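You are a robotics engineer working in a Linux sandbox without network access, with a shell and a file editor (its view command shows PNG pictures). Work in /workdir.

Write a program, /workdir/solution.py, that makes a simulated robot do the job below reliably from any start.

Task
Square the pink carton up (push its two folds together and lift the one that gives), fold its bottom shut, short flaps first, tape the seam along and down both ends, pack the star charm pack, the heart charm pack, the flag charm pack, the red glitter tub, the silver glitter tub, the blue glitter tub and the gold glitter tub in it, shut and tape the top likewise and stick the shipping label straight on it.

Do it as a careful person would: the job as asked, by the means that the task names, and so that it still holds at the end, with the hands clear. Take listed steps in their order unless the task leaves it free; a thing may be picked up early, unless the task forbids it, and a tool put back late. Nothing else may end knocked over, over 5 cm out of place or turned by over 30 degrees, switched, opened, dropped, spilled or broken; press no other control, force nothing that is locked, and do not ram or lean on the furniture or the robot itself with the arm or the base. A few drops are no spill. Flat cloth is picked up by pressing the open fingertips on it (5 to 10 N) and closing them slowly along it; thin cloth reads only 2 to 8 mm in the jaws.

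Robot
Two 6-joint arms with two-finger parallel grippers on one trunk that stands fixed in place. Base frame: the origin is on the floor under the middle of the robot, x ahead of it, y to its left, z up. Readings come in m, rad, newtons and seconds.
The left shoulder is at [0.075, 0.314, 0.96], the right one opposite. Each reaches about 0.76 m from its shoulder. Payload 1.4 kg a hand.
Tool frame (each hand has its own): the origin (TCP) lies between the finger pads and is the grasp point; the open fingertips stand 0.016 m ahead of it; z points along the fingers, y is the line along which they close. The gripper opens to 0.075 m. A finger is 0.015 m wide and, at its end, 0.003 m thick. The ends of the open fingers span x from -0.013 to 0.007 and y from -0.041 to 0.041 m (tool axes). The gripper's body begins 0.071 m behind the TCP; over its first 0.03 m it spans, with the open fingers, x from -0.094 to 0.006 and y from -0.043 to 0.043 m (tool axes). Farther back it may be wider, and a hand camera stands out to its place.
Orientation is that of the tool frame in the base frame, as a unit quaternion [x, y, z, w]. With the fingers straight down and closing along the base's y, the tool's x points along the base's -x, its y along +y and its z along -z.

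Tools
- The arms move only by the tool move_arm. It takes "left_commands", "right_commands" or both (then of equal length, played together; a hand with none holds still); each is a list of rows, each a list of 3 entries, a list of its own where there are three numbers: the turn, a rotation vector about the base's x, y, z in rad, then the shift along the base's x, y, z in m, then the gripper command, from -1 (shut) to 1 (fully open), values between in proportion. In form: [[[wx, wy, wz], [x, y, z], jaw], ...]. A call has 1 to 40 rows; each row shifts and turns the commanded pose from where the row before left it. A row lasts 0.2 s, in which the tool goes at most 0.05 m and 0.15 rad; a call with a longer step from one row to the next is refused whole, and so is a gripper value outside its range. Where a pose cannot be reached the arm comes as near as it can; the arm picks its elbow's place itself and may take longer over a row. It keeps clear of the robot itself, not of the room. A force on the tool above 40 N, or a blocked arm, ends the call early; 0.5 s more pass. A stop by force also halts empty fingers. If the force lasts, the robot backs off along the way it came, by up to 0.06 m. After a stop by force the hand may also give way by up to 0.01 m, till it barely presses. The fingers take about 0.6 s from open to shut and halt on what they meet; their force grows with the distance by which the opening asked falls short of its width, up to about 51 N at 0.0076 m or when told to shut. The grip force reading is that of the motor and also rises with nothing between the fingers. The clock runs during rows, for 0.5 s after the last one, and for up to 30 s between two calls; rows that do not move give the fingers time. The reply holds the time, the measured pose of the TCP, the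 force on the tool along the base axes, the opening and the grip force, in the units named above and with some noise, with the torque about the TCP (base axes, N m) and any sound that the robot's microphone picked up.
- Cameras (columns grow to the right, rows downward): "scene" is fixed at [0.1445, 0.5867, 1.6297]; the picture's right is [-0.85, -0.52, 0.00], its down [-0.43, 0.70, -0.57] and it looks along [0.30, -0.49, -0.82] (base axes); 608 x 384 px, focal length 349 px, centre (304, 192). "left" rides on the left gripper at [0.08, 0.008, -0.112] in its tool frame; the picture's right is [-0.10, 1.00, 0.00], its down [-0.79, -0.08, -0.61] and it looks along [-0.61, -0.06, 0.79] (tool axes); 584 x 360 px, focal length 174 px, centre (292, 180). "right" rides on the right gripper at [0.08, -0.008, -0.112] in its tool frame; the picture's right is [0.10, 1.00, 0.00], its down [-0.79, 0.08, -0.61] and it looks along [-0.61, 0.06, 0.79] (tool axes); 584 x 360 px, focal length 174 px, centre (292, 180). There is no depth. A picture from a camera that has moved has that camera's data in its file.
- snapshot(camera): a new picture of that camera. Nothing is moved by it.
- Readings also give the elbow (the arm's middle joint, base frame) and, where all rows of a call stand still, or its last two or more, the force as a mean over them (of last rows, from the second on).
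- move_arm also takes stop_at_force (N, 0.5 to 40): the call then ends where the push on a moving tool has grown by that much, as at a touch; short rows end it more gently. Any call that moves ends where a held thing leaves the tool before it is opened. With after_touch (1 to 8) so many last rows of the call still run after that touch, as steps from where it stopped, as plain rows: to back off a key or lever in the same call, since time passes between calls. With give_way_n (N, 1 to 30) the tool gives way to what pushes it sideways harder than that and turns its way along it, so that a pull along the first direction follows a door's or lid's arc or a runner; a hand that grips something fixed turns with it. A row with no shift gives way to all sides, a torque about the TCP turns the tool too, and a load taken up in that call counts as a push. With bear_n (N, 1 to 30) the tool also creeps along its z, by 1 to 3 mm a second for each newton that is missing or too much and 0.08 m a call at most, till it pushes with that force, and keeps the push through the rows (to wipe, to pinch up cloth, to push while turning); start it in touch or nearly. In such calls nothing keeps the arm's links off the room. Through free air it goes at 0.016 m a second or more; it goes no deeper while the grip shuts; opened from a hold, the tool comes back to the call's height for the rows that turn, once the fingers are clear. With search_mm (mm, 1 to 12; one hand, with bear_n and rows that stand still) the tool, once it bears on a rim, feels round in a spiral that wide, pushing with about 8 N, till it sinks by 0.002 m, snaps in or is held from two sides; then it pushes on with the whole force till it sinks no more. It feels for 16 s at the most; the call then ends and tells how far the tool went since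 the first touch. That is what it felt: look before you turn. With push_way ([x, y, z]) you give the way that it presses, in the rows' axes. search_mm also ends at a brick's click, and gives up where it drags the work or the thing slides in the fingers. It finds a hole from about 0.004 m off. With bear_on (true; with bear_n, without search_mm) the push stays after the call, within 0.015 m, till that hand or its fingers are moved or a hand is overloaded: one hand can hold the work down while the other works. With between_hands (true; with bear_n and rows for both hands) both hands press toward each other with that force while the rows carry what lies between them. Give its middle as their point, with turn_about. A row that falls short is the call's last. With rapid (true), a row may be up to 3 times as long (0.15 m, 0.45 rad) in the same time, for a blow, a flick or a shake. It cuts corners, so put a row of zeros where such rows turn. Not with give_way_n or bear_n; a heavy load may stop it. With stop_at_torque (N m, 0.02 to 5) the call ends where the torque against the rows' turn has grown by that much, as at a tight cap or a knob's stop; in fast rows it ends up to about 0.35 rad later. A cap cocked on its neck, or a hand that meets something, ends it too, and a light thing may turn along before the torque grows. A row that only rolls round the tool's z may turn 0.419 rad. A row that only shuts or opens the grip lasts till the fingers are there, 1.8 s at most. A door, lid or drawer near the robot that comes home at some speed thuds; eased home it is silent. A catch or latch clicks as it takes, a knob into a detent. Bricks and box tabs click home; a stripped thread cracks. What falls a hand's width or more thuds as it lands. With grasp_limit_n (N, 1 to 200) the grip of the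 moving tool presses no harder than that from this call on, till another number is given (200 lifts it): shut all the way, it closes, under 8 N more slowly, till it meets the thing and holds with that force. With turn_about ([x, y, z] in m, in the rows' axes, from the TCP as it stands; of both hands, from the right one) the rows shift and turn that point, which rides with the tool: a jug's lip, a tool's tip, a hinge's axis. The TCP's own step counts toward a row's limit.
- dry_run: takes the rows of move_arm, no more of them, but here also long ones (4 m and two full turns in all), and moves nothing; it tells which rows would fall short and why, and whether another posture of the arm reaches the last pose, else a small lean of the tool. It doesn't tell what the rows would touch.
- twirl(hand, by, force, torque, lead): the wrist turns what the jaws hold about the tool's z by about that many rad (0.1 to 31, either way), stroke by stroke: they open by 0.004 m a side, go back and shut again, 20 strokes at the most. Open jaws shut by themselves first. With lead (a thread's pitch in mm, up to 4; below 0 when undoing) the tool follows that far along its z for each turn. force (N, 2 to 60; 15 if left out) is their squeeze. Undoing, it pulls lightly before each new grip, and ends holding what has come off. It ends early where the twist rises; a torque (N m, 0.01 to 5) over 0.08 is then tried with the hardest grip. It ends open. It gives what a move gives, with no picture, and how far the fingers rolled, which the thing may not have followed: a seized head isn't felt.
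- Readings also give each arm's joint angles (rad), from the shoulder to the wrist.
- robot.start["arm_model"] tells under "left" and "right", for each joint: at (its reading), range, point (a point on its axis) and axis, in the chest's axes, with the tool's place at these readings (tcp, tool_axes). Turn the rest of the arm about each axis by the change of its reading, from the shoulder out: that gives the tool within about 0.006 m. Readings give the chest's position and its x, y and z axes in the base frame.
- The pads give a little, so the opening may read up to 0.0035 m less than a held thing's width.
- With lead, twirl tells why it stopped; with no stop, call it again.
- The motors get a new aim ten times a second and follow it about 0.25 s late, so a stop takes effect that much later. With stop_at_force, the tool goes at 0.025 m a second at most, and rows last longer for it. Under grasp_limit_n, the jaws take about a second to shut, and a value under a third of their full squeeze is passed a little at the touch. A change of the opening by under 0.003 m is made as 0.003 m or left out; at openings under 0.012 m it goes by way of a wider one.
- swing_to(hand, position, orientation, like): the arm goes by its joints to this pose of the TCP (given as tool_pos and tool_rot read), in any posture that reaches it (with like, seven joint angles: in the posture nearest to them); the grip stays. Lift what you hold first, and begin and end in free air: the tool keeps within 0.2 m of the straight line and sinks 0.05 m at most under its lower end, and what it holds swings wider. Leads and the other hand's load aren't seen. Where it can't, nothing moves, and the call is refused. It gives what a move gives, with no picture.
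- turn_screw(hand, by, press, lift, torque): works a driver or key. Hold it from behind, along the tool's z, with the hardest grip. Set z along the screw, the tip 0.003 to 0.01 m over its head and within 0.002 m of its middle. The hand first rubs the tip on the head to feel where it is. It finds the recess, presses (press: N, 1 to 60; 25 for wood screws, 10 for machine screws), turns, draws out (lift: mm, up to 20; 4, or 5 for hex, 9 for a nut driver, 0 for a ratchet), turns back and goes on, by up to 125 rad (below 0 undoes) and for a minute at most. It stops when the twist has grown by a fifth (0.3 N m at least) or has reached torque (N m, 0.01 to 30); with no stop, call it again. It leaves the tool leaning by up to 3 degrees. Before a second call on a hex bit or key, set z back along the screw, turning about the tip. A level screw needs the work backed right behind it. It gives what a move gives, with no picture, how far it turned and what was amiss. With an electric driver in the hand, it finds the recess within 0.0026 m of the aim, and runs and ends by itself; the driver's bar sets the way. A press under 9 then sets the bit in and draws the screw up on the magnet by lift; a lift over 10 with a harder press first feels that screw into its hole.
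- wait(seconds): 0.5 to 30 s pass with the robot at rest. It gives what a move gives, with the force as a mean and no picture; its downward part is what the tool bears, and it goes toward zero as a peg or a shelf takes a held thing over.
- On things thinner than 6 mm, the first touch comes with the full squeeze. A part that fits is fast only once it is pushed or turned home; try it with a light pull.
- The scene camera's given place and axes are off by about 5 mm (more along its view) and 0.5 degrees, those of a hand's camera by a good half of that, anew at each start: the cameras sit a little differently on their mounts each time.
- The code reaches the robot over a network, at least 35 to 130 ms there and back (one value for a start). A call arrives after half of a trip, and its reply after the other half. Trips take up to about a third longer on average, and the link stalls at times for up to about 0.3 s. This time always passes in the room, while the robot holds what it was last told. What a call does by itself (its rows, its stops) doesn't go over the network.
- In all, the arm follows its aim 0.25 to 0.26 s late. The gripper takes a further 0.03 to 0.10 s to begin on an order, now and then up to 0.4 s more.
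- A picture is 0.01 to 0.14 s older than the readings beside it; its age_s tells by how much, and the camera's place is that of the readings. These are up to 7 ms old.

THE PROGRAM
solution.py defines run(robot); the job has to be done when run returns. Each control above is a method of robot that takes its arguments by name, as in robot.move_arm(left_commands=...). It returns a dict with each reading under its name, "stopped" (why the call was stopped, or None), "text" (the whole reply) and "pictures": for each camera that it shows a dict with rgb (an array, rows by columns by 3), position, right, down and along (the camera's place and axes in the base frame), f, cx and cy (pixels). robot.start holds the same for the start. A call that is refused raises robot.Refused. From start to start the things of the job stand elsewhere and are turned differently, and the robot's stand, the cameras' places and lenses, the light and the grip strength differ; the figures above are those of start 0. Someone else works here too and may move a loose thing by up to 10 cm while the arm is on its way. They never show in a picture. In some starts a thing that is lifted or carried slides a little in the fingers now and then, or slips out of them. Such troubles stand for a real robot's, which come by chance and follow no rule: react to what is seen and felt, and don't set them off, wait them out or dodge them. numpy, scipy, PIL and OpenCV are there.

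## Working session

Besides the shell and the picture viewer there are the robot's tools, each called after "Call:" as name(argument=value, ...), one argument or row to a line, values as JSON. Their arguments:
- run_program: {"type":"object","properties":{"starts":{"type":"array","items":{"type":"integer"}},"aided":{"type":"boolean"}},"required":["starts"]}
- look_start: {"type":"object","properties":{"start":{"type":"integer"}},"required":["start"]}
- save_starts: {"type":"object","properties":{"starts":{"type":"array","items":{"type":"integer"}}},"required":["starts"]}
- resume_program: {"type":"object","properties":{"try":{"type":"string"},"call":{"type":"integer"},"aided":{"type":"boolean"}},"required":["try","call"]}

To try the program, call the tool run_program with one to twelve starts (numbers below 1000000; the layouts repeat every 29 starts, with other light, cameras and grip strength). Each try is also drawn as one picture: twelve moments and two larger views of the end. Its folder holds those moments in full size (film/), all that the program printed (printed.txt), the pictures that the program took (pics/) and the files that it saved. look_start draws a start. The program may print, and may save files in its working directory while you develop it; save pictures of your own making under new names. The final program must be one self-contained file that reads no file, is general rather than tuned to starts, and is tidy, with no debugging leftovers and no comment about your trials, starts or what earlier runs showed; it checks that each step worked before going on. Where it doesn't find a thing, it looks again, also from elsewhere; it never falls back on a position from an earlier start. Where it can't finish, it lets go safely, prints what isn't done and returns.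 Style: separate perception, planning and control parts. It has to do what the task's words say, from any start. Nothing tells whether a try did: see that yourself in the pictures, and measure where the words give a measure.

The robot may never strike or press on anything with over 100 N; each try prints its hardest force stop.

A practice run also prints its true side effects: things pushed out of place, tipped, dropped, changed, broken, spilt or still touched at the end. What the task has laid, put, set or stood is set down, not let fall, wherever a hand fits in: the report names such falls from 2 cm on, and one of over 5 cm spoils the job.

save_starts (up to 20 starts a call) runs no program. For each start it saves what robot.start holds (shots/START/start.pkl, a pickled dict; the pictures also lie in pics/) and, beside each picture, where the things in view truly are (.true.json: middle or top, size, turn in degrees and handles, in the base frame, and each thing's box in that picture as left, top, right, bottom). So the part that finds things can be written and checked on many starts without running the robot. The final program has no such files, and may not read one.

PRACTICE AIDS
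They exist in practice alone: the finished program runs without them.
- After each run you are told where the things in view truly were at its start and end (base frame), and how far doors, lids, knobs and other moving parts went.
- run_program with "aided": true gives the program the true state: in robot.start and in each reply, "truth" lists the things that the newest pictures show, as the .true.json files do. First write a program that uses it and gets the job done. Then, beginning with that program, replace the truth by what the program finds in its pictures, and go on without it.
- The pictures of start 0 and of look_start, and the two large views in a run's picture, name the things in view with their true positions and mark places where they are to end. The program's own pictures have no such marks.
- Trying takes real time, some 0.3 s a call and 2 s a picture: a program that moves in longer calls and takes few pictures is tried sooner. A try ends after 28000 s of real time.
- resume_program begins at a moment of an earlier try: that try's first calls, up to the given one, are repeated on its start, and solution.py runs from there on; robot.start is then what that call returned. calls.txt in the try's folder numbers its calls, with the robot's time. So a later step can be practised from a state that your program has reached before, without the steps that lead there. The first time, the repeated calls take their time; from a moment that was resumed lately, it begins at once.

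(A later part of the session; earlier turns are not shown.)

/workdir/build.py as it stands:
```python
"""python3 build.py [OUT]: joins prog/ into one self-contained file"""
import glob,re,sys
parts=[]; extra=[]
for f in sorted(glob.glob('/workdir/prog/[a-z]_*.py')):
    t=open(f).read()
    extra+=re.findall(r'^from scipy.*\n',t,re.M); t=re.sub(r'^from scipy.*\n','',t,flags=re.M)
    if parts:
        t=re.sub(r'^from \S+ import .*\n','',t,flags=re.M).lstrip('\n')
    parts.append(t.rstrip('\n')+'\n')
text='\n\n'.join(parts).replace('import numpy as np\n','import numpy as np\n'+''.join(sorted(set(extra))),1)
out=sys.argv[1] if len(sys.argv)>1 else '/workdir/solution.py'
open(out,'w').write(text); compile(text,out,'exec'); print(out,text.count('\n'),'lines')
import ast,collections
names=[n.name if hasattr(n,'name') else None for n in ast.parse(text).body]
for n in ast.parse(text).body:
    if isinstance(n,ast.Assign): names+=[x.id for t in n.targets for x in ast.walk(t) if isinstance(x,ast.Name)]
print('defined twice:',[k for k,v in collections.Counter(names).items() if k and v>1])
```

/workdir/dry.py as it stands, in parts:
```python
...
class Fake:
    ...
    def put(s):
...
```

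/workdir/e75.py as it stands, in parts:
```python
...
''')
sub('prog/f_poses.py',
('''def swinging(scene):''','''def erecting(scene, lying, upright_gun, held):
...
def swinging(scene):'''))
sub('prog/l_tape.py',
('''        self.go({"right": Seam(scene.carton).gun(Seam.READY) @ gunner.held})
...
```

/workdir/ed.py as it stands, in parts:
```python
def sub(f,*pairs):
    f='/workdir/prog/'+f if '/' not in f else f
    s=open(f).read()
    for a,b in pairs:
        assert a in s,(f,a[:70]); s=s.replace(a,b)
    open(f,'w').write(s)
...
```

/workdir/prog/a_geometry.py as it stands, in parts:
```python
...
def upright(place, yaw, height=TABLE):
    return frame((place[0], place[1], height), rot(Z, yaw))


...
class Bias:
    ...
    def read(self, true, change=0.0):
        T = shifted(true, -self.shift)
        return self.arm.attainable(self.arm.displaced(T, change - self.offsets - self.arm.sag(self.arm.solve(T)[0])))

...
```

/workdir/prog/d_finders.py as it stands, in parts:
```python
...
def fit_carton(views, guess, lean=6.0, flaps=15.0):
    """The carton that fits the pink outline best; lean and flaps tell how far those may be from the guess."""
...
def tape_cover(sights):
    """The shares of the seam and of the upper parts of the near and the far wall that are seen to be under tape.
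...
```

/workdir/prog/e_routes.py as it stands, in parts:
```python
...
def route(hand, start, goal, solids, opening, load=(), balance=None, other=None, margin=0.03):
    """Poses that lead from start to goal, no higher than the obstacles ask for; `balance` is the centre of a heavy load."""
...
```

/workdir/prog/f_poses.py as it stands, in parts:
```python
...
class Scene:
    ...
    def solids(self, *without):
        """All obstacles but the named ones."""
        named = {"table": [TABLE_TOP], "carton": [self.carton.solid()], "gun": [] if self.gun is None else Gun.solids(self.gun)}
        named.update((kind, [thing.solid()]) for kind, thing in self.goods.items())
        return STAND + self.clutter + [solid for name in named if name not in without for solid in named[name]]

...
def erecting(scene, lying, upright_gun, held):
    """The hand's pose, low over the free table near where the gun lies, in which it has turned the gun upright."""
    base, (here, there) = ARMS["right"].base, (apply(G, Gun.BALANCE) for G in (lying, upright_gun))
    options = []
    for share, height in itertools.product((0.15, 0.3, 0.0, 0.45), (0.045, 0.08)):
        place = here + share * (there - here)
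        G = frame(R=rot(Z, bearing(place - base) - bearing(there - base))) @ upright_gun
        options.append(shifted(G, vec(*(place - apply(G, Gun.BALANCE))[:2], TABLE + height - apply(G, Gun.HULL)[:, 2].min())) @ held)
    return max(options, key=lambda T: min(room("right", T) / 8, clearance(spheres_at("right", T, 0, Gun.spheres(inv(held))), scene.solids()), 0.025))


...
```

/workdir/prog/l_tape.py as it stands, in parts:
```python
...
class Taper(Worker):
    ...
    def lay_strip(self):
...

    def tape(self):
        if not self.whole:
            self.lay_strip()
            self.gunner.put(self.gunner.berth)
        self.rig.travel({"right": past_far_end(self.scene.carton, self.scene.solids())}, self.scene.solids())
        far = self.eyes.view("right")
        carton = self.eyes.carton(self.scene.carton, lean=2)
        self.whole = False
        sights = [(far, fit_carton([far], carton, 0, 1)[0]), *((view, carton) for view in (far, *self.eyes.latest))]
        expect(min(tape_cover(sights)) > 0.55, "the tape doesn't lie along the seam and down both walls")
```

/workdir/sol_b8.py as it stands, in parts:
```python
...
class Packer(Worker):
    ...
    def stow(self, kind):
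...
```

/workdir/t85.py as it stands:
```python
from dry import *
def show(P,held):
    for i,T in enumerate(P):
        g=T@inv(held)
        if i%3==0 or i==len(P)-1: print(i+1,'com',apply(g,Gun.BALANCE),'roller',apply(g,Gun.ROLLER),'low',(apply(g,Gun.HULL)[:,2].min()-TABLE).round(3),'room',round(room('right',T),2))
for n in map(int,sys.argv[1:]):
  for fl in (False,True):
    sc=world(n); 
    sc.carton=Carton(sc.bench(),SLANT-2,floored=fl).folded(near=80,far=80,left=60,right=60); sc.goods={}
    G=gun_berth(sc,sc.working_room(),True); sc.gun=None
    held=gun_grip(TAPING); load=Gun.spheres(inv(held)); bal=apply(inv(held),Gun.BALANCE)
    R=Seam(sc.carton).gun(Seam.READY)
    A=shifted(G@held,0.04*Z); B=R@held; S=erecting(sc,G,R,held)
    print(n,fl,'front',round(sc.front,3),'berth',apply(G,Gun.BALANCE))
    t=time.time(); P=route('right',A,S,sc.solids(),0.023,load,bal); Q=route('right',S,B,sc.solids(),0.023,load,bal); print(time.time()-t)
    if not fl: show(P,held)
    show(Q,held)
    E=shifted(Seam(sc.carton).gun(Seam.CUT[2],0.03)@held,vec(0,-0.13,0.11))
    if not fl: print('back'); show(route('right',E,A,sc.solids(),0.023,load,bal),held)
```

```bash
cd /workdir && cat >> t85.py <<'E'
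    if not fl:
        S2=erecting(sc,G,E@inv(held),held); print('back via erecting'); show(route('right',E,S2,sc.solids(),0.023,load,bal),held); show(route('right',S2,A,sc.solids(),0.023,load,bal),held)
E
OMP_NUM_THREADS=1 python3 t85.py 128 142 2>&1 | cut -c1-150
```

```text
128 False front 0.286 berth [ 0.501 -0.563  0.769]
0.04624819755554199
1 com [ 0.502 -0.561  0.818] roller [ 0.625 -0.538  0.822] low 0.046 room 0.47
4 com [ 0.503 -0.557  0.837] roller [ 0.613 -0.499  0.849] low 0.051 room 0.63
7 com [ 0.505 -0.552  0.853] roller [ 0.593 -0.465  0.864] low 0.056 room 0.5
10 com [ 0.506 -0.548  0.868] roller [ 0.568 -0.439  0.867] low 0.063 room 0.36
13 com [ 0.508 -0.543  0.882] roller [ 0.541 -0.425  0.86 ] low 0.071 room 0.37
16 com [ 0.51  -0.539  0.893] roller [ 0.518 -0.423  0.846] low 0.081 room 0.54
19 com [ 0.511 -0.534  0.903] roller [ 0.502 -0.434  0.829] low 0.072 room 0.78
22 com [ 0.513 -0.53   0.911] roller [ 0.495 -0.455  0.812] low 0.059 room 0.9
25 com [ 0.514 -0.525  0.917] roller [ 0.5   -0.484  0.8  ] low 0.05 room 0.88
27 com [ 0.515 -0.522  0.919] roller [ 0.508 -0.504  0.795] low 0.045 room 0.86
1 com [ 0.527 -0.489  0.936] roller [ 0.519 -0.472  0.812] low 0.062 room 0.86
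4 com [ 0.561 -0.39   0.989] roller [ 0.55  -0.375  0.865] low 0.115 room 0.87
7 com [ 0.596 -0.291  1.042] roller [ 0.581 -0.278  0.918] low 0.168 room 0.86
back
1 com [ 0.332 -0.202  1.118] roller [ 0.337 -0.19   0.993] low 0.241 room 0.8
4 com [ 0.321 -0.221  1.143] roller [ 0.326 -0.175  1.027] low 0.272 room 0.79
7 com [ 0.327 -0.228  1.156] roller [ 0.335 -0.154  1.055] low 0.3 room 0.78
10 com [ 0.352 -0.237  1.159] roller [ 0.367 -0.141  1.081] low 0.327 room 0.76
13 com [ 0.391 -0.257  1.153] roller [ 0.418 -0.148  1.099] low 0.345 room 0.75
16 com [ 0.436 -0.294  1.135] roller [ 0.481 -0.181  1.105] low 0.323 room 0.74
19 com [ 0.477 -0.345  1.103] roller [ 0.543 -0.239  1.094] low 0.291 room 0.73
22 com [ 0.508 -0.407  1.056] roller [ 0.595 -0.318  1.062] low 0.248 room 0.73
25 com [ 0.524 -0.472  0.993] roller [ 0.63  -0.407  1.007] low 0.194 room 0.64
28 com [ 0.522 -0.53   0.912] roller [ 0.641 -0.494  0.923] low 0.127 room 0.49
31 com [ 0.501 -0.563  0.809] roller [ 0.626 -0.551  0.809] low 0.04 room 0.37
back via erecting
1 com [ 0.355 -0.224  1.114] roller [ 0.355 -0.224  0.989] low 0.239 room 0.75
4 com [ 0.401 -0.329  1.099] roller [ 0.401 -0.33   0.974] low 0.224 room 0.86
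7 com [ 0.439 -0.418  1.037] roller [ 0.439 -0.418  0.912] low 0.162 room 1.03
10 com [ 0.47  -0.49   0.953] roller [ 0.47  -0.49   0.828] low 0.078 room 0.88
11 com [ 0.477 -0.507  0.92 ] roller [ 0.477 -0.508  0.795] low 0.045 room 0.83
1 com [ 0.478 -0.51   0.92 ] roller [ 0.476 -0.497  0.796] low 0.045 room 0.94
4 com [ 0.481 -0.516  0.914] roller [ 0.477 -0.466  0.799] low 0.046 room 1.23
7 com [ 0.484 -0.523  0.905] roller [ 0.488 -0.442  0.81 ] low 0.053 room 1.12
10 com [ 0.487 -0.53   0.894] roller [ 0.507 -0.428  0.824] low 0.064 room 0.93
13 com [ 0.49  -0.536  0.882] roller [ 0.533 -0.427  0.838] low 0.072 room 0.78
16 com [ 0.492 -0.542  0.868] roller [ 0.561 -0.44   0.847] low 0.063 room 0.69
19 com [ 0.495 -0.549  0.853] roller [ 0.588 -0.465  0.849] low 0.055 room 0.65
22 com [ 0.498 -0.555  0.836] roller [ 0.609 -0.499  0.84 ] low 0.05 room 0.65
25 com [ 0.5   -0.561  0.817] roller [ 0.623 -0.538  0.82 ] low 0.045 room 0.47
26 com [ 0.501 -0.563  0.809] roller [ 0.626 -0.551  0.809] low 0.04 room 0.37
128 True front 0.286 berth [ 0.501 -0.563  0.769]
0.04461479187011719
1 com [ 0.529 -0.484  0.927] roller [ 0.52  -0.467  0.803] low 0.053 room 0.86
4 com [ 0.569 -0.368  0.951] roller [ 0.557 -0.354  0.827] low 0.077 room 0.87
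6 com [ 0.596 -0.291  0.967] roller [ 0.581 -0.278  0.844] low 0.094 room 0.86
142 False front 0.286 berth [ 0.486 -0.569  0.769]
0.04496455192565918
1 com [ 0.487 -0.567  0.818] roller [ 0.611 -0.554  0.822] low 0.046 room 0.42
4 com [ 0.488 -0.562  0.837] roller [ 0.603 -0.513  0.85 ] low 0.051 room 0.72
7 com [ 0.49  -0.558  0.853] roller [ 0.584 -0.477  0.865] low 0.057 room 0.68
10 com [ 0.492 -0.553  0.868] roller [ 0.56  -0.448  0.868] low 0.063 room 0.58
13 com [ 0.494 -0.549  0.882] roller [ 0.533 -0.432  0.861] low 0.071 room 0.56
16 com [ 0.496 -0.544  0.893] roller [ 0.51  -0.429  0.847] low 0.081 room 0.67
19 com [ 0.497 -0.539  0.903] roller [ 0.492 -0.438  0.829] low 0.073 room 0.87
22 com [ 0.499 -0.535  0.911] roller [ 0.484 -0.459  0.813] low 0.059 room 0.89
25 com [ 0.501 -0.53   0.917] roller [ 0.488 -0.488  0.801] low 0.05 room 0.87
27 com [ 0.502 -0.527  0.919] roller [ 0.496 -0.509  0.795] low 0.045 room 0.86
1 com [ 0.516 -0.494  0.936] roller [ 0.508 -0.476  0.812] low 0.062 room 0.86
4 com [ 0.555 -0.393  0.989] roller [ 0.544 -0.377  0.865] low 0.115 room 0.87
7 com [ 0.596 -0.291  1.042] roller [ 0.581 -0.278  0.918] low 0.168 room 0.86
back
1 com [ 0.332 -0.203  1.116] roller [ 0.337 -0.19   0.992] low 0.24 room 0.8
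4 com [ 0.321 -0.221  1.139] roller [ 0.327 -0.175  1.023] low 0.268 room 0.8
7 com [ 0.327 -0.228  1.149] roller [ 0.336 -0.153  1.05 ] low 0.294 room 0.81
10 com [ 0.351 -0.238  1.151] roller [ 0.368 -0.141  1.074] low 0.32 room 0.81
13 com [ 0.389 -0.259  1.144] roller [ 0.42  -0.149  1.092] low 0.337 room 0.81
16 com [ 0.432 -0.296  1.127] roller [ 0.481 -0.184  1.1  ] low 0.315 room 0.81
19 com [ 0.471 -0.348  1.096] roller [ 0.542 -0.245  1.09 ] low 0.284 room 0.81
22 com [ 0.499 -0.41   1.051] roller [ 0.592 -0.326  1.06 ] low 0.243 room 0.77
25 com [ 0.513 -0.476  0.99 ] roller [ 0.623 -0.419  1.006] low 0.191 room 0.59
28 com [ 0.508 -0.535  0.912] roller [ 0.63  -0.508  0.925] low 0.126 room 0.44
31 com [ 0.486 -0.569  0.809] roller [ 0.611 -0.568  0.809] low 0.04 room 0.31
back via erecting
1 com [ 0.354 -0.224  1.115] roller [ 0.354 -0.225  0.989] low 0.239 room 0.75
4 com [ 0.395 -0.332  1.099] roller [ 0.395 -0.332  0.973] low 0.224 room 0.85
7 com [ 0.43  -0.422  1.037] roller [ 0.43  -0.422  0.912] low 0.162 room 1.02
10 com [ 0.457 -0.494  0.953] roller [ 0.457 -0.495  0.828] low 0.078 room 0.85
11 com [ 0.464 -0.512  0.92 ] roller [ 0.464 -0.513  0.795] low 0.045 room 0.8
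1 com [ 0.465 -0.515  0.92 ] roller [ 0.463 -0.502  0.796] low 0.045 room 0.9
4 com [ 0.468 -0.522  0.914] roller [ 0.466 -0.471  0.8  ] low 0.047 room 1.19
7 com [ 0.47  -0.528  0.905] roller [ 0.478 -0.447  0.811] low 0.054 room 1.15
10 com [ 0.473 -0.535  0.894] roller [ 0.499 -0.434  0.825] low 0.065 room 0.97
13 com [ 0.475 -0.541  0.882] roller [ 0.525 -0.435  0.839] low 0.072 room 0.85
16 com [ 0.478 -0.548  0.868] roller [ 0.553 -0.45   0.849] low 0.063 room 0.77
19 com [ 0.48  -0.554  0.853] roller [ 0.579 -0.477  0.85 ] low 0.055 room 0.75
22 com [ 0.483 -0.56   0.836] roller [ 0.599 -0.513  0.841] low 0.05 room 0.7
25 com [ 0.485 -0.567  0.817] roller [ 0.61  -0.554  0.82 ] low 0.045 room 0.41
26 com [ 0.486 -0.569  0.809] roller [ 0.611 -0.568  0.809] low 0.04 room 0.31
142 True front 0.286 berth [ 0.486 -0.569  0.769]
0.04459691047668457
1 com [ 0.518 -0.488  0.927] roller [ 0.51  -0.471  0.803] low 0.053 room 0.86
4 com [ 0.564 -0.37   0.951] roller [ 0.552 -0.355  0.827] low 0.077 room 0.87
6 com [ 0.596 -0.291  0.967] roller [ 0.581 -0.278  0.844] low 0.094 room 0.86
```

```bash
cd /workdir && cat > e76.py <<'E'
from ed import *
sub('prog/l_tape.py',
('''    def tape(self):
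        if not self.whole:
            self.lay_strip()
            self.gunner.put(self.gunner.berth)
''','''    def stow(self):
        """Brings the gun down over the free table before it is turned flat and laid there."""
        gunner = self.gunner
        self.go({"right": erecting(self.scene, gunner.berth, self.rig.aim("right") @ inv(gunner.held), gunner.held)})
        gunner.put(gunner.berth)

    def tape(self):
        if not self.whole:
            self.lay_strip()
            self.stow()
'''))
sub('prog/f_poses.py',("in which it has turned the gun upright.","in which it holds the gun upright."),("near where the gun lies","near where the gun is kept"))
E
python3 e76.py; (OMP_NUM_THREADS=1 python3 dry.py 128 137 131 > /tmp/d1.txt 2>&1 &) ; OMP_NUM_THREADS=1 OFF4=-8 python3 dry.py 142 0 137 > /tmp/d2.txt 2>&1; sleep 3; cat /tmp/d1.txt /tmp/d2.txt | cut -c1-260
```

```text
128
shfrsbg
t=945 cpu=40
   fold the bottom's short flaps: arms -0.009@fold_short_flaps:140
   fold the bottom's long flaps: arms 0.009@fold_long_flaps:205
   tape the bottom: things -0.007@let_go:50, arms 0.012@lift_off:122
   fold the top's short flaps: arms -0.008@fold_short_flaps:140
   tape the top: things -0.007@let_go:50, arms 0.011@lift_off:122
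   stick the label on: clutter -0.012@peel:33/l8
137
shfrsbg
t=1016 cpu=40
   fold the bottom's short flaps: arms -0.009@fold_short_flaps:140
   fold the bottom's long flaps: arms 0.012@fold_long_flaps:205
   tape the bottom: things -0.007@let_go:50
   fold the top's short flaps: arms -0.008@fold_short_flaps:140
   tape the top: things -0.007@let_go:50
   stick the label on: clutter -0.012@peel:33/l8
131
shfrsbg
t=1047 cpu=35
   fold the bottom's short flaps: arms -0.009@fold_short_flaps:140
   fold the bottom's long flaps: arms 0.012@fold_long_flaps:205
   tape the bottom: things -0.007@let_go:50
   fold the top's short flaps: arms -0.008@fold_short_flaps:140
   tape the top: things -0.007@let_go:50
   stick the label on: clutter -0.012@peel:33/l8
142
shfrsbg
t=939 cpu=31
   square the carton up: room r 0.098@square:54
   fold the bottom's short flaps: arms -0.009@fold_short_flaps:140
   fold the bottom's long flaps: arms 0.010@fold_long_flaps:205
   tape the bottom: things -0.008@let_go:50
   fold the top's short flaps: arms -0.008@fold_short_flaps:140
   tape the top: things -0.008@let_go:50, arms 0.011@lift_off:122
   stick the label on: clutter -0.012@peel:33/l8
0
shfrsbg
t=992 cpu=29
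   square the carton up: clutter 0.001@touch_down:192/l1
   stand it bottom up: room r 0.088@stand:89
   fold the bottom's short flaps: arms -0.009@fold_short_flaps:140
   fold the bottom's long flaps: arms 0.010@fold_long_flaps:205
   tape the bottom: things -0.008@let_go:50
   fold the top's short flaps: arms -0.008@fold_short_flaps:140
   tape the top: things -0.008@let_go:50, arms 0.011@lift_off:122
   stick the label on: clutter -0.012@peel:33/l8
137
shfrsbg
t=1067 cpu=62
   make room: clutter 0.004@descend:25/l7
   square the carton up: room r 0.025@square:54
   fold the bottom's short flaps: arms -0.009@fold_short_flaps:140
   tape the bottom: things -0.008@let_go:50
   lay the carton on its side: room l 0.028@carton:52
   open its top wide: room r 0.026@flare:27
   fold the top's short flaps: arms -0.008@fold_short_flaps:140
   tape the top: things -0.008@let_go:50
   stick the label on: clutter -0.012@peel:33/l8
```

```bash
cd /workdir && grep -n "def tape_cover" -A32 prog/d_finders.py; cat t80.py; cat replay.py
```

```text
174:def tape_cover(sights):
175-    """The shares of the seam and of the upper parts of the near and the far wall that are seen to be under tape.
176-
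177-    A sight is a view and the carton as it stands in that view.
178-    """
179-    seam = [(x, y, BOARD / 2) for x in np.linspace(-0.1, 0.1, 21) for y in (-0.004, 0.004)]
180-    near, far = ([(end * (LONG / 2 + BOARD), 0, -z) for z in np.linspace(0.008, 0.032, 7)] for end in (-1, 1))
181-    shares = []
182-    for points, normal in ((seam, Z), (near, -X), (far, X)):
183-        taped = [sample(view.layer("tape")[0], view.project(apply(carton.frame(), points))) > 0.5 for view, carton in sights
184-                 if (apply(inv(carton.frame()), view.pose[:3, 3]) - points[0]) @ normal > 0.05]
185-        shares.append(np.any(taped, 0).mean() if taped else 1.0)
186-    return shares
187-
188-
189-def past_plate(views, G):
190-    """The views without what the gun's side plate hides in them."""
191-    return [view.without([apply(G, Gun.PLATE)]) if apply(inv(G), view.pose[:3, 3])[2] < Gun.PLATE[0, 2] else view for view in views]
192-
193-
194-def fit_gun(views, guess):
195-    """The pose of the gun on the table, from the outlines of its roll and handle."""
196-    def pose(x):
197-        return frame(guess[:3, 3] + x[:3], matrix(x[3:]) @ guess[:3, :3])
198-
199-    slack = 1e-4 if Gun.attitude(guess) == 0 else 0.02
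200-    prior, poses = spread(0.012, 0.012, 1e-4, slack, slack, 0.12), [view.pose for view in views]
201-    return pose(fit_outline(lambda x: (Gun.parts(pose(x)), poses), np.zeros(6), prior, past_plate(views, guess), (14, 9, 6, 4, 3)).values)
202-
203-
204-def gun_areas(views, G):
205-    """For the roll and the handle of a gun in a pose, the area that is in sight and the area that has the gun's colours."""
206-    areas = np.full((2, 2), 1e-9)
from replay import *
run='072_start137'
job=Job(Play(run)); job.eyes.survey(); op=job.eyes.optics
def V(n,op_=0.075):
    cam=n.split('_')[1]; return op.view(cam,pic(f'runs/{run}/pics/{n}.png'),op_,np.zeros((0,4)))
for far,names in (('432_right',('434_scene','435_left','436_right')),('542_right',('545_scene','546_left','547_right'))):
    vs=[V(n,0 if 'left' in n else 0.075) for n in names]
    g=Carton(vec(0.49,-0.15),-40.0,0.0).folded(near=90,far=90,left=90,right=90) if 0 else replace(job.eyes.scene.carton,place=vec(0.49,-0.15),yaw=-40.0,lean=0.0,standing=True,flaps=(90,90,90,90))
    c,fit=fit_carton(vs,search_carton(vs,g,0.06,15),2,2); print(c,fit.agreement)
    f=V(far)
    print(tape_cover([f,*vs],c),[np.round(tape_cover([v],c),2) for v in (f,*vs)])
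    seam=[(x,y,BOARD/2) for x in np.linspace(-0.1,0.1,5) for y in (0,)]
    for v in (f,*vs):
        rgb,_=v.lookup(apply(c.frame(),seam)); l=np.log(rgb+4); print(v.camera,rgb.round(),(l[:,0]-l[:,1]).round(2),(l[:,2]-l[:,1]).round(2))
T=[]
for v in (f,*vs):
    im=cv2.resize(v.rgb.clip(0,255).astype(np.uint8),None,fx=2,fy=2)
    for part in c.parts():
        cv2.polylines(im,[cv2.convexHull((v.project(part)*2).astype(np.int32))],True,(0,255,0),1)
    for end in (-1,1):
        for p in v.project(apply(c.frame(),[(end*(LONG/2+BOARD),0,-z) for z in np.linspace(0.008,0.032,7)])): cv2.circle(im,(int(p[0]*2),int(p[1]*2)),2,(0,255,255),-1)
    cc=(v.project(np.vstack(c.parts())).mean(0)*2).astype(int); x=np.clip(cc[0]-320,0,im.shape[1]-640); y=np.clip(cc[1]-240,0,im.shape[0]-480)
    T.append(im[y:y+480,x:x+640])
Image.fromarray(np.vstack([np.hstack(T[:2]),np.hstack(T[2:])])).save('v/a.png')
"""python3 replay.py RUN_startS ..: redo the survey from a run's pictures, store the scene as world S"""
import sys,glob,json,pickle,os
sys.path.insert(0,'/workdir/prog')
from PIL import Image
from z_job import *
np.set_printoptions(precision=3,suppress=True,linewidth=220)
def pic(f):
    d=json.load(open(f[:-4]+'.json')); d['rgb']=np.asarray(Image.open(f).convert('RGB')); return d
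class Play:
    class Refused(Exception): pass
    def __init__(s,run):
        n=int(run.split('start')[-1]); s.files=sorted(glob.glob(f'/workdir/runs/{run}/pics/*.png'))
        s.start=pickle.load(open(f'/workdir/shots/{n}/start.pkl','rb')); s.files=[f for f in s.files if '/000_' not in f]
        s.now={k:v for k,v in s.start.items() if k!='pictures'}; s.T={h:read_pose(s.now,h) for h in HANDS}
    def put(s):
        for h in HANDS: s.now[h+'_tool_pos']=s.T[h][:3,3].tolist(); s.now[h+'_tool_rot']=Rotation.from_matrix(s.T[h][:3,:3]).as_quat().tolist()
        s.now['stopped']=None; return dict(s.now)
    def move_arm(s,**k):
        for key,rows in k.items():
            h=key[:-9]
            for w,d,j in rows: s.T[h]=frame(s.T[h][:3,3]+d,matrix(w)@s.T[h][:3,:3]); s.now[h+'_width']=(j+1)*0.0375
        return s.put()
    def swing_to(s,hand,position,orientation): s.T[hand]=frame(position,Rotation.from_quat(orientation).as_matrix()); return s.put()
    def snapshot(s,camera):
        f=s.files.pop(0); assert camera in f,(camera,f); return {'pictures':{camera:pic(f)}}
if __name__=='__main__':
    W=pickle.load(open('/workdir/worlds.pkl','rb'))
    for run in sys.argv[1:]:
        for h in HANDS: ARMS[h].base=Arm(h).base
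        job=Job(Play(run)); job.eyes.survey(); sc=job.eyes.scene; n=int(run.split('start')[-1]); W[n]=sc
        print(n,sc.carton.place,round(sc.carton.yaw),'front',round(sc.front,3),'label',sc.label.place,round(sc.label.yaw),[(k.name[:4],t.place,round(t.yaw)) for k,t in sc.goods.items()],len(sc.clutter))
    pickle.dump(W,open('/workdir/worlds.pkl','wb'))
```

```bash
cd /workdir && python3 - <<'E'
s=open('t80.py').read()
s=s.replace("print(tape_cover([f,*vs],c),[np.round(tape_cover([v],c),2) for v in (f,*vs)])","sights=[(f,fit_carton([f],c,0,1)[0]),*((v,c) for v in (f,*vs))]; print(tape_cover(sights),[np.round(tape_cover([s]),2) for s in sights])")
open('t80.py','w').write(s)
E
OMP_NUM_THREADS=1 python3 t80.py 2>&1 | cut -c1-250 | grep -v "^right\|^left\|^scene\|^ \[" ; rm -rf prog_b9; cp -r prog prog_b9; python3 build.py; cp solution.py sol_b9.py; wc solution.py; head -30 solution.py; python3 -c "import solution"
```

```text
Carton(place=array([ 0.495, -0.142]), yaw=np.float64(-38.822170756917224), lean=np.float64(-0.36317181545070953), standing=True, floored=False, flaps=(np.float64(89.48287808448242), np.float64(90.04604181779307), np.float64(89.99578277304514), np.flo
[np.float64(1.0), np.float64(1.0), np.float64(1.0)] [array([1., 1., 1.]), array([0.95, 1.  , 0.  ]), array([0.33, 1.  , 1.  ]), array([1., 1., 1.]), array([0., 1., 1.])]
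Carton(place=array([ 0.498, -0.145]), yaw=np.float64(-38.39762572766449), lean=np.float64(0.5025417095884223), standing=True, floored=False, flaps=(np.float64(89.45146475915348), np.float64(90.0230150349872), np.float64(89.99065047597192), np.float64
[np.float64(1.0), np.float64(1.0), np.float64(1.0)] [array([1., 1., 1.]), array([0.48, 1.  , 0.  ]), array([0.24, 1.  , 1.  ]), array([1., 1., 1.]), array([0., 1., 1.])]
/workdir/solution.py 3379 lines
defined twice: []
  3379  20408 170143 solution.py
"""Squares up a flat carton, tapes its bottom, packs it, tapes its top and labels it, with two soft arms."""
import copy
import itertools
import re
from contextlib import suppress
from dataclasses import dataclass, replace
from functools import partial

import cv2
import numpy as np
from scipy.linalg import block_diag
from scipy.ndimage import maximum_filter1d
from scipy.optimize import lsq_linear
from scipy.spatial.transform import Rotation

# ---------------------------------------------------------------------------------------------------------------------
# Geometry and kinematics. Lengths are in metres; angles are in degrees, except joint values and rotation vectors.
# ---------------------------------------------------------------------------------------------------------------------

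HANDS = ("left", "right")
SIDE = {"left": 1.0, "right": -1.0}
OTHER = {"left": "right", "right": "left"}
X, Y, Z = np.eye(3)
DOWN = np.diag([-1.0, 1.0, -1.0])
TABLE = 0.74


def vec(*values):
    return np.array(values, float)
```

Call:
run_program(
  starts=[143,147,149,150,153,155,157,160,163,166,168,171],
  aided=false,
)

```text
start 143: the program ran to its end; ended at 1315 s after 896 calls; force stops 0; side effects: none; picture: runs/077_start143/film.png
truly, at the start (base frame, m): star charm pack middle [0.483, 0.03, 0.753], turned 96.0 degrees; pink carton inside top [0.465, -0.171, 0.818], turned -90.0 degrees; heart charm pack middle [0.469, 0.144, 0.753], turned 110.0 degrees; flag charm pack middle [0.659, 0.079, 0.753], turned 159.0 degrees; red glitter tub middle [0.645, -0.007, 0.758], turned -132.0 degrees; silver glitter tub middle [0.675, 0.244, 0.758], turned 34.0 degrees; blue glitter tub middle [0.447, 0.24, 0.758], turned 79.0 degrees; gold glitter tub middle [0.575, 0.103, 0.758], turned 99.0 degrees; shipping label middle [0.745, 0.026, 0.815], turned -80.0 degrees; pink carton left bottom flap middle [0.425, -0.136, 0.748], turned to 0.0 degrees (shut 90.0, open 0.0); pink carton front bottom flap middle [0.421, -0.171, 0.742], turned to 0.0 degrees (shut 90.0, open 0.0); pink carton left wall middle [0.51, -0.135, 0.748], turned to 2.0 degrees (shut 90.0, open 0.0); pink carton back bottom flap middle [0.422, -0.321, 0.751], turned to 0.0 degrees (shut 90.0, open 0.0); ball of twine middle [0.55, 0.3, 0.775], turned 40.0 degrees; pink carton back wall middle [0.511, -0.32, 0.751], turned to 178.0 degrees (shut 90.0, open 0.0); pink carton left top flap middle [0.595, -0.135, 0.748], turned to 0.0 degrees (shut 90.0, open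 0.0)
truly, at the end (base frame, m): pink carton middle [0.552, -0.092, 0.792], turned -41.0 degrees; shipping label middle [0.529, -0.127, 0.845], turned -132.0 degrees; pink carton back wall middle [0.455, -0.212, 0.792], turned to 91.8 degrees (shut 90.0, open 0.0); pink carton back top flap middle [0.48, -0.183, 0.843], turned to 90.1 degrees (shut 90.0, open 0.0); ball of twine middle [0.55, 0.3, 0.775], turned 40.0 degrees; pink carton right top flap middle [0.559, -0.201, 0.839], turned to 89.8 degrees (shut 90.0, open 0.0); pink carton left top flap middle [0.448, -0.104, 0.839], turned to 89.8 degrees (shut 90.0, open 0.0); pink carton right wall middle [0.589, -0.225, 0.792], turned to 88.2 degrees (shut 90.0, open 0.0); pink carton front top flap middle [0.527, -0.122, 0.843], turned to 90.1 degrees (shut 90.0, open 0.0); pink carton left wall middle [0.418, -0.08, 0.792], turned to 88.2 degrees (shut 90.0, open 0.0)
truly, parts that move: pink carton left bottom flap turns from 90 (shut) to 0 (open) degrees: 0 at the start, 0 to 130.5 on the way, 89.7 at the end; pink carton front bottom flap turns from 90 (shut) to 0 (open) degrees: 0 at the start, -4.2 to 90.3 on the way, 90 at the end; pink carton left wall turns from 90 (shut) to 0 (open) degrees: 2 at the start, 2 to 135 on the way, 88.2 at the end; pink carton back bottom flap turns from 90 (shut) to 0 (open) degrees: 0 at the start, -39.1 to 90.3 on the way, 90 at the end; pink carton back wall turns from 90 (shut) to 0 (open) degrees: 178 at the start, 45 to 178 on the way, 91.8 at the end; pink carton left top flap turns from 90 (shut) to 0 (open) degrees: 0 at the start, -61.8 to 123.8 on the way, 89.8 at the end; pink carton back top flap turns from 90 (shut) to 0 (open) degrees: 0 at the start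, -40.9 to 90.3 on the way, 90.1 at the end; pink carton front top flap turns from 90 (shut) to 0 (open) degrees: 0 at the start, 0 to 90.3 on the way, 90.1 at the end
Trying again to pack 2 of the goods: the left hand missed the heart charm pack.

start 147: the program ran to its end; ended at 1086 s after 782 calls; force stops 0; side effects: none; picture: runs/077_start147/film.png
truly, at the start (base frame, m): pink carton middle [0.425, -0.185, 0.742], turned -90.0 degrees; star charm pack middle [0.278, 0.175, 0.753], turned 107.0 degrees; pink carton inside top [0.38, -0.185, 0.818], turned -90.0 degrees; heart charm pack middle [0.382, 0.172, 0.753], turned -5.0 degrees; flag charm pack middle [0.398, -0.009, 0.753], turned -2.0 degrees; red glitter tub middle [0.486, 0.159, 0.758], turned -143.0 degrees; silver glitter tub middle [0.497, 0.038, 0.758], turned -173.0 degrees; blue glitter tub middle [0.531, -0.043, 0.758], turned 168.0 degrees; gold glitter tub middle [0.308, 0.011, 0.758], turned -171.0 degrees; shipping label middle [0.573, 0.07, 0.815], turned -90.0 degrees; pink carton left bottom flap middle [0.34, -0.15, 0.748], turned to 0.0 degrees (shut 90.0, open 0.0); pink carton front bottom flap middle [0.336, -0.185, 0.742], turned to 0.0 degrees (shut 90.0, open 0.0); pink carton left wall middle [0.425, -0.15, 0.748], turned to 2.0 degrees (shut 90.0, open 0.0); ball of twine middle [0.4, 0.3, 0.775], turned 40.0 degrees; pink carton left top flap middle [0.51, -0.15, 0.748], turned to 0.0 degrees (shut 90.0, open 0.0); pink carton back bottom flap middle [0.336, -0.335, 0.751], turned to 0.0 degrees (shut 90.0, open 0.0)
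truly, at the end (base frame, m): pink carton middle [0.501, -0.092, 0.792], turned -40.0 degrees; shipping label middle [0.478, -0.115, 0.845], turned -130.0 degrees; ball of twine middle [0.4, 0.3, 0.775], turned 40.0 degrees; pink carton back wall middle [0.402, -0.21, 0.792], turned to 90.5 degrees (shut 90.0, open 0.0); pink carton back top flap middle [0.427, -0.181, 0.843], turned to 90.2 degrees (shut 90.0, open 0.0); blue tape gun middle [0.442, -0.578, 0.769], turned 10.0 degrees; pink carton right top flap middle [0.508, -0.199, 0.839], turned to 89.9 degrees (shut 90.0, open 0.0); pink carton left top flap middle [0.396, -0.103, 0.839], turned to 89.9 degrees (shut 90.0, open 0.0); pink carton right wall middle [0.537, -0.224, 0.792], turned to 89.5 degrees (shut 90.0, open 0.0); pink carton front top flap middle [0.476, -0.121, 0.843], turned to 90.1 degrees (shut 90.0, open 0.0); pink carton left wall middle [0.367, -0.079, 0.792], turned to 89.5 degrees (shut 90.0, open 0.0); carton leaflet middle [0.664, -0.28, 0.887], turned -90.0 degrees; ball of twine middle [0.61, 0.27, 0.775], turned 0.0 degrees; pen pot middle [0.39, -0.795, 0.789], turned 0.0 degrees
truly, parts that move: pink carton left bottom flap turns from 90 (shut) to 0 (open) degrees: 0 at the start, 0 to 129.6 on the way, 89.7 at the end; pink carton front bottom flap turns from 90 (shut) to 0 (open) degrees: 0 at the start, -7.6 to 90.3 on the way, 90 at the end; pink carton left wall turns from 90 (shut) to 0 (open) degrees: 2 at the start, 2 to 135.1 on the way, 89.5 at the end; pink carton left top flap turns from 90 (shut) to 0 (open) degrees: 0 at the start, -60.9 to 121.2 on the way, 89.9 at the end; pink carton back bottom flap turns from 90 (shut) to 0 (open) degrees: 0 at the start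, -36.9 to 90.3 on the way, 90 at the end; pink carton right bottom flap turns from 90 (shut) to 0 (open) degrees: -0 at the start, -0 to 135.8 on the way, 89.7 at the end; pink carton right wall turns from 90 (shut) to 0 (open) degrees: 2 at the start, 2 to 135.1 on the way, 89.5 at the end; pink carton back wall turns from 90 (shut) to 0 (open) degrees: 178 at the start, 45 to 178 on the way, 90.5 at the end

start 149: the program ran to its end; ended at 1172 s after 829 calls; force stops 0; side effects: none; picture: runs/077_start149/film.png
truly, at the start (base frame, m): pink carton middle [0.456, -0.229, 0.742], turned -109.0 degrees; star charm pack middle [0.423, 0.026, 0.753], turned -105.0 degrees; pink carton inside top [0.414, -0.215, 0.818], turned -109.0 degrees; heart charm pack middle [0.43, 0.13, 0.753], turned -78.0 degrees; flag charm pack middle [0.49, -0.065, 0.753], turned -175.0 degrees; red glitter tub middle [0.501, 0.116, 0.758], turned 80.0 degrees; silver glitter tub middle [0.269, -0.16, 0.758], turned -9.0 degrees; blue glitter tub middle [0.32, 0.071, 0.758], turned 123.0 degrees; gold glitter tub middle [0.291, -0.072, 0.758], turned -95.0 degrees; shipping label middle [0.589, 0.011, 0.815], turned -97.0 degrees; pink carton front bottom flap middle [0.372, -0.201, 0.742], turned to 0.0 degrees (shut 90.0, open 0.0); pink carton left bottom flap middle [0.387, -0.169, 0.748], turned to 0.0 degrees (shut 90.0, open 0.0); pink carton back bottom flap middle [0.324, -0.342, 0.751], turned to 0.0 degrees (shut 90.0, open 0.0); pink carton left wall middle [0.467, -0.196, 0.748], turned to 2.0 degrees (shut 90.0, open 0.0); pink carton right bottom flap middle [0.316, -0.377, 0.744], turned to -0.0 degrees (shut 90.0, open 0.0); pink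 carton back wall middle [0.408, -0.371, 0.751], turned to 178.0 degrees (shut 90.0, open 0.0)
truly, at the end (base frame, m): pink carton middle [0.491, -0.095, 0.792], turned -38.0 degrees; shipping label middle [0.469, -0.124, 0.845], turned -128.0 degrees; ball of twine middle [0.4, 0.25, 0.775], turned 40.0 degrees; pink carton back wall middle [0.401, -0.219, 0.792], turned to 92.5 degrees (shut 90.0, open 0.0); pink carton back top flap middle [0.424, -0.189, 0.843], turned to 90.3 degrees (shut 90.0, open 0.0); pink carton right top flap middle [0.503, -0.204, 0.839], turned to 90.0 degrees (shut 90.0, open 0.0); pink carton left top flap middle [0.389, -0.11, 0.839], turned to 90.0 degrees (shut 90.0, open 0.0); pink carton right wall middle [0.534, -0.227, 0.792], turned to 87.5 degrees (shut 90.0, open 0.0); pink carton front top flap middle [0.467, -0.125, 0.843], turned to 90.3 degrees (shut 90.0, open 0.0); pink carton left wall middle [0.358, -0.088, 0.792], turned to 87.5 degrees (shut 90.0, open 0.0); blue tape gun middle [0.533, -0.647, 0.769], turned -7.0 degrees; carton leaflet middle [0.682, -0.309, 0.887], turned -88.0 degrees; ball of twine middle [0.61, 0.22, 0.775], turned 0.0 degrees
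truly, parts that move: pink carton front bottom flap turns from 90 (shut) to 0 (open) degrees: 0 at the start, -11.6 to 90.3 on the way, 90 at the end; pink carton left bottom flap turns from 90 (shut) to 0 (open) degrees: 0 at the start, 0 to 130.9 on the way, 89.7 at the end; pink carton back bottom flap turns from 90 (shut) to 0 (open) degrees: 0 at the start, -37.5 to 90.3 on the way, 90 at the end; pink carton left wall turns from 90 (shut) to 0 (open) degrees: 2 at the start, 2 to 135 on the way, 87.5 at the end; pink carton right bottom flap turns from 90 (shut) to 0 (open) degrees: -0 at the start, -0 to 134.8 on the way, 89.7 at the end; pink carton back wall turns from 90 (shut) to 0 (open) degrees: 178 at the start, 45 to 178 on the way, 92.5 at the end; pink carton right wall turns from 90 (shut) to 0 (open) degrees: 2 at the start, 2 to 135 on the way, 87.5 at the end; pink carton right top flap turns from 90 (shut) to 0 (open) degrees: -0 at the start, -56.7 to 122.4 on the way, 90 at the end
Trying again to pack 3 of the goods: the right hand missed the flag charm pack.

start 150: the program ran to its end; ended at 1156 s after 808 calls; force stops 0; side effects: none; picture: runs/077_start150/film.png
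truly, at the start (base frame, m): pink carton middle [0.504, -0.208, 0.742], turned -79.0 degrees; star charm pack middle [0.403, 0.083, 0.753], turned 178.0 degrees; pink carton inside top [0.46, -0.217, 0.818], turned -79.0 degrees; heart charm pack middle [0.559, 0.085, 0.753], turned 1.0 degrees; flag charm pack middle [0.511, -0.04, 0.753], turned 170.0 degrees; red glitter tub middle [0.41, -0.017, 0.758], turned 84.0 degrees; silver glitter tub middle [0.593, 0.221, 0.758], turned -98.0 degrees; blue glitter tub middle [0.493, 0.18, 0.758], turned -136.0 degrees; gold glitter tub middle [0.362, -0.082, 0.758], turned -26.0 degrees; shipping label middle [0.683, 0.137, 0.815], turned -102.0 degrees; pink carton left bottom flap middle [0.414, -0.191, 0.748], turned to 0.0 degrees (shut 90.0, open 0.0); pink carton front bottom flap middle [0.417, -0.226, 0.742], turned to 0.0 degrees (shut 90.0, open 0.0); pink carton left wall middle [0.497, -0.174, 0.748], turned to 2.0 degrees (shut 90.0, open 0.0); pink carton back bottom flap middle [0.446, -0.373, 0.751], turned to 0.0 degrees (shut 90.0, open 0.0); ball of twine middle [0.5, 0.3, 0.775], turned 40.0 degrees; pink carton left top flap middle [0.58, -0.157, 0.748], turned to 0.0 degrees (shut 90.0, open 0.0)
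truly, at the end (base frame, m): pink carton middle [0.556, -0.098, 0.792], turned -41.0 degrees; shipping label middle [0.526, -0.124, 0.845], turned -130.0 degrees; ball of twine middle [0.5, 0.3, 0.775], turned 40.0 degrees; pink carton back wall middle [0.456, -0.215, 0.792], turned to 90.4 degrees (shut 90.0, open 0.0); pink carton back top flap middle [0.481, -0.186, 0.843], turned to 90.3 degrees (shut 90.0, open 0.0); pink carton right top flap middle [0.561, -0.205, 0.839], turned to 90.0 degrees (shut 90.0, open 0.0); pink carton left top flap middle [0.45, -0.108, 0.839], turned to 90.0 degrees (shut 90.0, open 0.0); pink carton right wall middle [0.59, -0.23, 0.792], turned to 89.6 degrees (shut 90.0, open 0.0); pink carton front top flap middle [0.531, -0.127, 0.843], turned to 90.3 degrees (shut 90.0, open 0.0); pink carton left wall middle [0.421, -0.084, 0.792], turned to 89.6 degrees (shut 90.0, open 0.0); blue tape gun middle [0.596, -0.584, 0.769], turned 4.0 degrees
truly, parts that move: pink carton left bottom flap turns from 90 (shut) to 0 (open) degrees: 0 at the start, 0 to 129.9 on the way, 89.7 at the end; pink carton front bottom flap turns from 90 (shut) to 0 (open) degrees: 0 at the start, -6.2 to 90.3 on the way, 90 at the end; pink carton left wall turns from 90 (shut) to 0 (open) degrees: 2 at the start, 2 to 135.1 on the way, 89.6 at the end; pink carton back bottom flap turns from 90 (shut) to 0 (open) degrees: 0 at the start, -38.1 to 90.3 on the way, 90 at the end; pink carton left top flap turns from 90 (shut) to 0 (open) degrees: 0 at the start, -64.2 to 126.1 on the way, 90 at the end; pink carton back wall turns from 90 (shut) to 0 (open) degrees: 178 at the start, 45 to 178 on the way, 90.4 at the end; pink carton front top flap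 turns from 90 (shut) to 0 (open) degrees: 0 at the start, -0.2 to 90.3 on the way, 90.3 at the end; pink carton back top flap turns from 90 (shut) to 0 (open) degrees: 0 at the start, -40.4 to 90.3 on the way, 90.3 at the end

start 153: the program ran to its end; ended at 1199 s after 853 calls; force stops 0; side effects: none; picture: runs/077_start153/film.png
truly, at the start (base frame, m): pink carton middle [0.485, -0.244, 0.742], turned -83.0 degrees; star charm pack middle [0.453, -0.027, 0.753], turned 81.0 degrees; pink carton inside top [0.44, -0.249, 0.818], turned -83.0 degrees; heart charm pack middle [0.527, 0.122, 0.753], turned -2.0 degrees; flag charm pack middle [0.449, 0.213, 0.753], turned -73.0 degrees; red glitter tub middle [0.667, -0.004, 0.758], turned -106.0 degrees; silver glitter tub middle [0.541, 0.003, 0.758], turned -52.0 degrees; blue glitter tub middle [0.648, -0.092, 0.758], turned 79.0 degrees; gold glitter tub middle [0.613, 0.096, 0.758], turned 176.0 degrees; shipping label middle [0.744, 0.068, 0.815], turned -92.0 degrees; pink carton left bottom flap middle [0.396, -0.219, 0.748], turned to 0.0 degrees (shut 90.0, open 0.0); pink carton front bottom flap middle [0.397, -0.254, 0.742], turned to 0.0 degrees (shut 90.0, open 0.0); pink carton left wall middle [0.48, -0.209, 0.748], turned to 2.0 degrees (shut 90.0, open 0.0); pink carton back bottom flap middle [0.415, -0.403, 0.751], turned to 0.0 degrees (shut 90.0, open 0.0); pink carton left top flap middle [0.565, -0.198, 0.748], turned to 0.0 degrees (shut 90.0, open 0.0); pink carton front top flap middle [0.573, -0.233, 0.742], turned to 0.0 degrees (shut 90.0, open 0.0)
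truly, at the end (base frame, m): pink carton middle [0.551, -0.094, 0.792], turned -40.0 degrees; shipping label middle [0.522, -0.12, 0.845], turned -130.0 degrees; pink carton back wall middle [0.452, -0.211, 0.792], turned to 90.2 degrees (shut 90.0, open 0.0); pink carton back top flap middle [0.477, -0.182, 0.843], turned to 90.2 degrees (shut 90.0, open 0.0); ball of twine middle [0.55, 0.25, 0.775], turned 40.0 degrees; pink carton left top flap middle [0.445, -0.105, 0.839], turned to 89.9 degrees (shut 90.0, open 0.0); pink carton front top flap middle [0.527, -0.123, 0.843], turned to 90.2 degrees (shut 90.0, open 0.0); pink carton left wall middle [0.416, -0.08, 0.792], turned to 89.8 degrees (shut 90.0, open 0.0)
truly, parts that move: pink carton left bottom flap turns from 90 (shut) to 0 (open) degrees: 0 at the start, 0 to 129.2 on the way, 89.7 at the end; pink carton front bottom flap turns from 90 (shut) to 0 (open) degrees: 0 at the start, -9.7 to 90.3 on the way, 90 at the end; pink carton left wall turns from 90 (shut) to 0 (open) degrees: 2 at the start, 2 to 135.1 on the way, 89.8 at the end; pink carton back bottom flap turns from 90 (shut) to 0 (open) degrees: 0 at the start, -37 to 90.3 on the way, 90 at the end; pink carton left top flap turns from 90 (shut) to 0 (open) degrees: 0 at the start, -51.2 to 124.8 on the way, 89.9 at the end; pink carton front top flap turns from 90 (shut) to 0 (open) degrees: 0 at the start, 0 to 90.3 on the way, 90.2 at the end; pink carton back wall turns from 90 (shut) to 0 (open) degrees: 178 at the start, 45 to 178 on the way, 90.2 at the end; pink carton back top flap turns from 90 (shut) to 0 (open) degrees: 0 at the start, -39.9 to 90.3 on the way, 90.2 at the end
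Trying again to pack 2 of the goods: the arm was stopped: stopped in row 8 (left hand): the held thing left the tool; the commanded pose is now the measured one.

start 155: the program ran to its end; ended at 1152 s after 817 calls; force stops 0; side effects: none; picture: runs/077_start155/film.png
truly, at the start (base frame, m): star charm pack middle [0.608, 0.064, 0.753], turned 97.0 degrees; pink carton inside top [0.48, -0.135, 0.818], turned -90.0 degrees; heart charm pack middle [0.48, 0.141, 0.753], turned 152.0 degrees; flag charm pack middle [0.499, 0.049, 0.753], turned 60.0 degrees; red glitter tub middle [0.576, 0.169, 0.758], turned -143.0 degrees; silver glitter tub middle [0.391, 0.151, 0.758], turned -126.0 degrees; blue glitter tub middle [0.662, 0.222, 0.758], turned -32.0 degrees; gold glitter tub middle [0.388, 0.042, 0.758], turned 94.0 degrees; shipping label middle [0.673, 0.12, 0.815], turned -90.0 degrees; pink carton left bottom flap middle [0.44, -0.1, 0.748], turned to 0.0 degrees (shut 90.0, open 0.0); pink carton front bottom flap middle [0.436, -0.135, 0.742], turned to 0.0 degrees (shut 90.0, open 0.0); pink carton back bottom flap middle [0.436, -0.285, 0.751], turned to 0.0 degrees (shut 90.0, open 0.0); pink carton left wall middle [0.525, -0.1, 0.748], turned to 2.0 degrees (shut 90.0, open 0.0); pink carton right bottom flap middle [0.44, -0.32, 0.744], turned to -0.0 degrees (shut 90.0, open 0.0); pink carton back wall middle [0.525, -0.285, 0.751], turned to 178.0 degrees (shut 90.0, open 0.0); ball of twine middle [0.5, 0.35, 0.775], turned 40.0 degrees
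truly, at the end (base frame, m): pink carton middle [0.553, -0.101, 0.792], turned -41.0 degrees; shipping label middle [0.528, -0.128, 0.845], turned -132.0 degrees; ball of twine middle [0.5, 0.35, 0.775], turned 40.0 degrees; pink carton back wall middle [0.455, -0.22, 0.792], turned to 91.8 degrees (shut 90.0, open 0.0); pink carton back top flap middle [0.481, -0.191, 0.843], turned to 90.2 degrees (shut 90.0, open 0.0); blue tape gun middle [0.541, -0.527, 0.769], turned 10.0 degrees; pink carton right top flap middle [0.559, -0.21, 0.839], turned to 89.9 degrees (shut 90.0, open 0.0); pink carton left top flap middle [0.45, -0.111, 0.839], turned to 89.9 degrees (shut 90.0, open 0.0); pink carton right wall middle [0.588, -0.235, 0.792], turned to 88.2 degrees (shut 90.0, open 0.0); pink carton front top flap middle [0.528, -0.13, 0.843], turned to 90.2 degrees (shut 90.0, open 0.0); pink carton left wall middle [0.42, -0.087, 0.792], turned to 88.2 degrees (shut 90.0, open 0.0); pen pot middle [0.49, -0.745, 0.789], turned 0.0 degrees
truly, parts that move: pink carton left bottom flap turns from 90 (shut) to 0 (open) degrees: 0 at the start, 0 to 132.4 on the way, 89.7 at the end; pink carton front bottom flap turns from 90 (shut) to 0 (open) degrees: 0 at the start, -12.3 to 90.3 on the way, 90 at the end; pink carton back bottom flap turns from 90 (shut) to 0 (open) degrees: 0 at the start, -39.4 to 90.3 on the way, 90 at the end; pink carton left wall turns from 90 (shut) to 0 (open) degrees: 2 at the start, 2 to 135 on the way, 88.2 at the end; pink carton right bottom flap turns from 90 (shut) to 0 (open) degrees: -0 at the start, -0 to 135.6 on the way, 89.7 at the end; pink carton back wall turns from 90 (shut) to 0 (open) degrees: 178 at the start, 45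 to 178 on the way, 91.8 at the end; pink carton right wall turns from 90 (shut) to 0 (open) degrees: 2 at the start, 2 to 135 on the way, 88.2 at the end; pink carton left top flap turns from 90 (shut) to 0 (open) degrees: 0 at the start, -58.5 to 128.7 on the way, 89.9 at the end
Trying again to make room: something is in the way of the fingers at the flag charm pack.

start 157: the program ran to its end; ended at 1072 s after 768 calls; force stops 0; side effects: none; picture: runs/077_start157/film.png
truly, at the start (base frame, m): pink carton middle [0.443, -0.225, 0.742], turned -87.0 degrees; star charm pack middle [0.435, 0.11, 0.753], turned 111.0 degrees; pink carton inside top [0.398, -0.228, 0.818], turned -87.0 degrees; heart charm pack middle [0.354, 0.233, 0.753], turned 14.0 degrees; flag charm pack middle [0.542, -0.011, 0.753], turned 176.0 degrees; red glitter tub middle [0.542, 0.133, 0.758], turned -93.0 degrees; silver glitter tub middle [0.37, -0.034, 0.758], turned 159.0 degrees; blue glitter tub middle [0.311, 0.061, 0.758], turned -116.0 degrees; gold glitter tub middle [0.511, 0.211, 0.758], turned 2.0 degrees; shipping label middle [0.623, 0.07, 0.815], turned -90.0 degrees; pink carton left bottom flap middle [0.356, -0.195, 0.748], turned to 0.0 degrees (shut 90.0, open 0.0); pink carton front bottom flap middle [0.354, -0.23, 0.742], turned to 0.0 degrees (shut 90.0, open 0.0); pink carton left wall middle [0.441, -0.19, 0.748], turned to 2.0 degrees (shut 90.0, open 0.0); pink carton left top flap middle [0.526, -0.186, 0.748], turned to 0.0 degrees (shut 90.0, open 0.0); pink carton back bottom flap middle [0.362, -0.38, 0.751], turned to 0.0 degrees (shut 90.0, open 0.0); pink carton front top flap middle [0.531, -0.221, 0.742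], turned to 0.0 degrees (shut 90.0, open 0.0)
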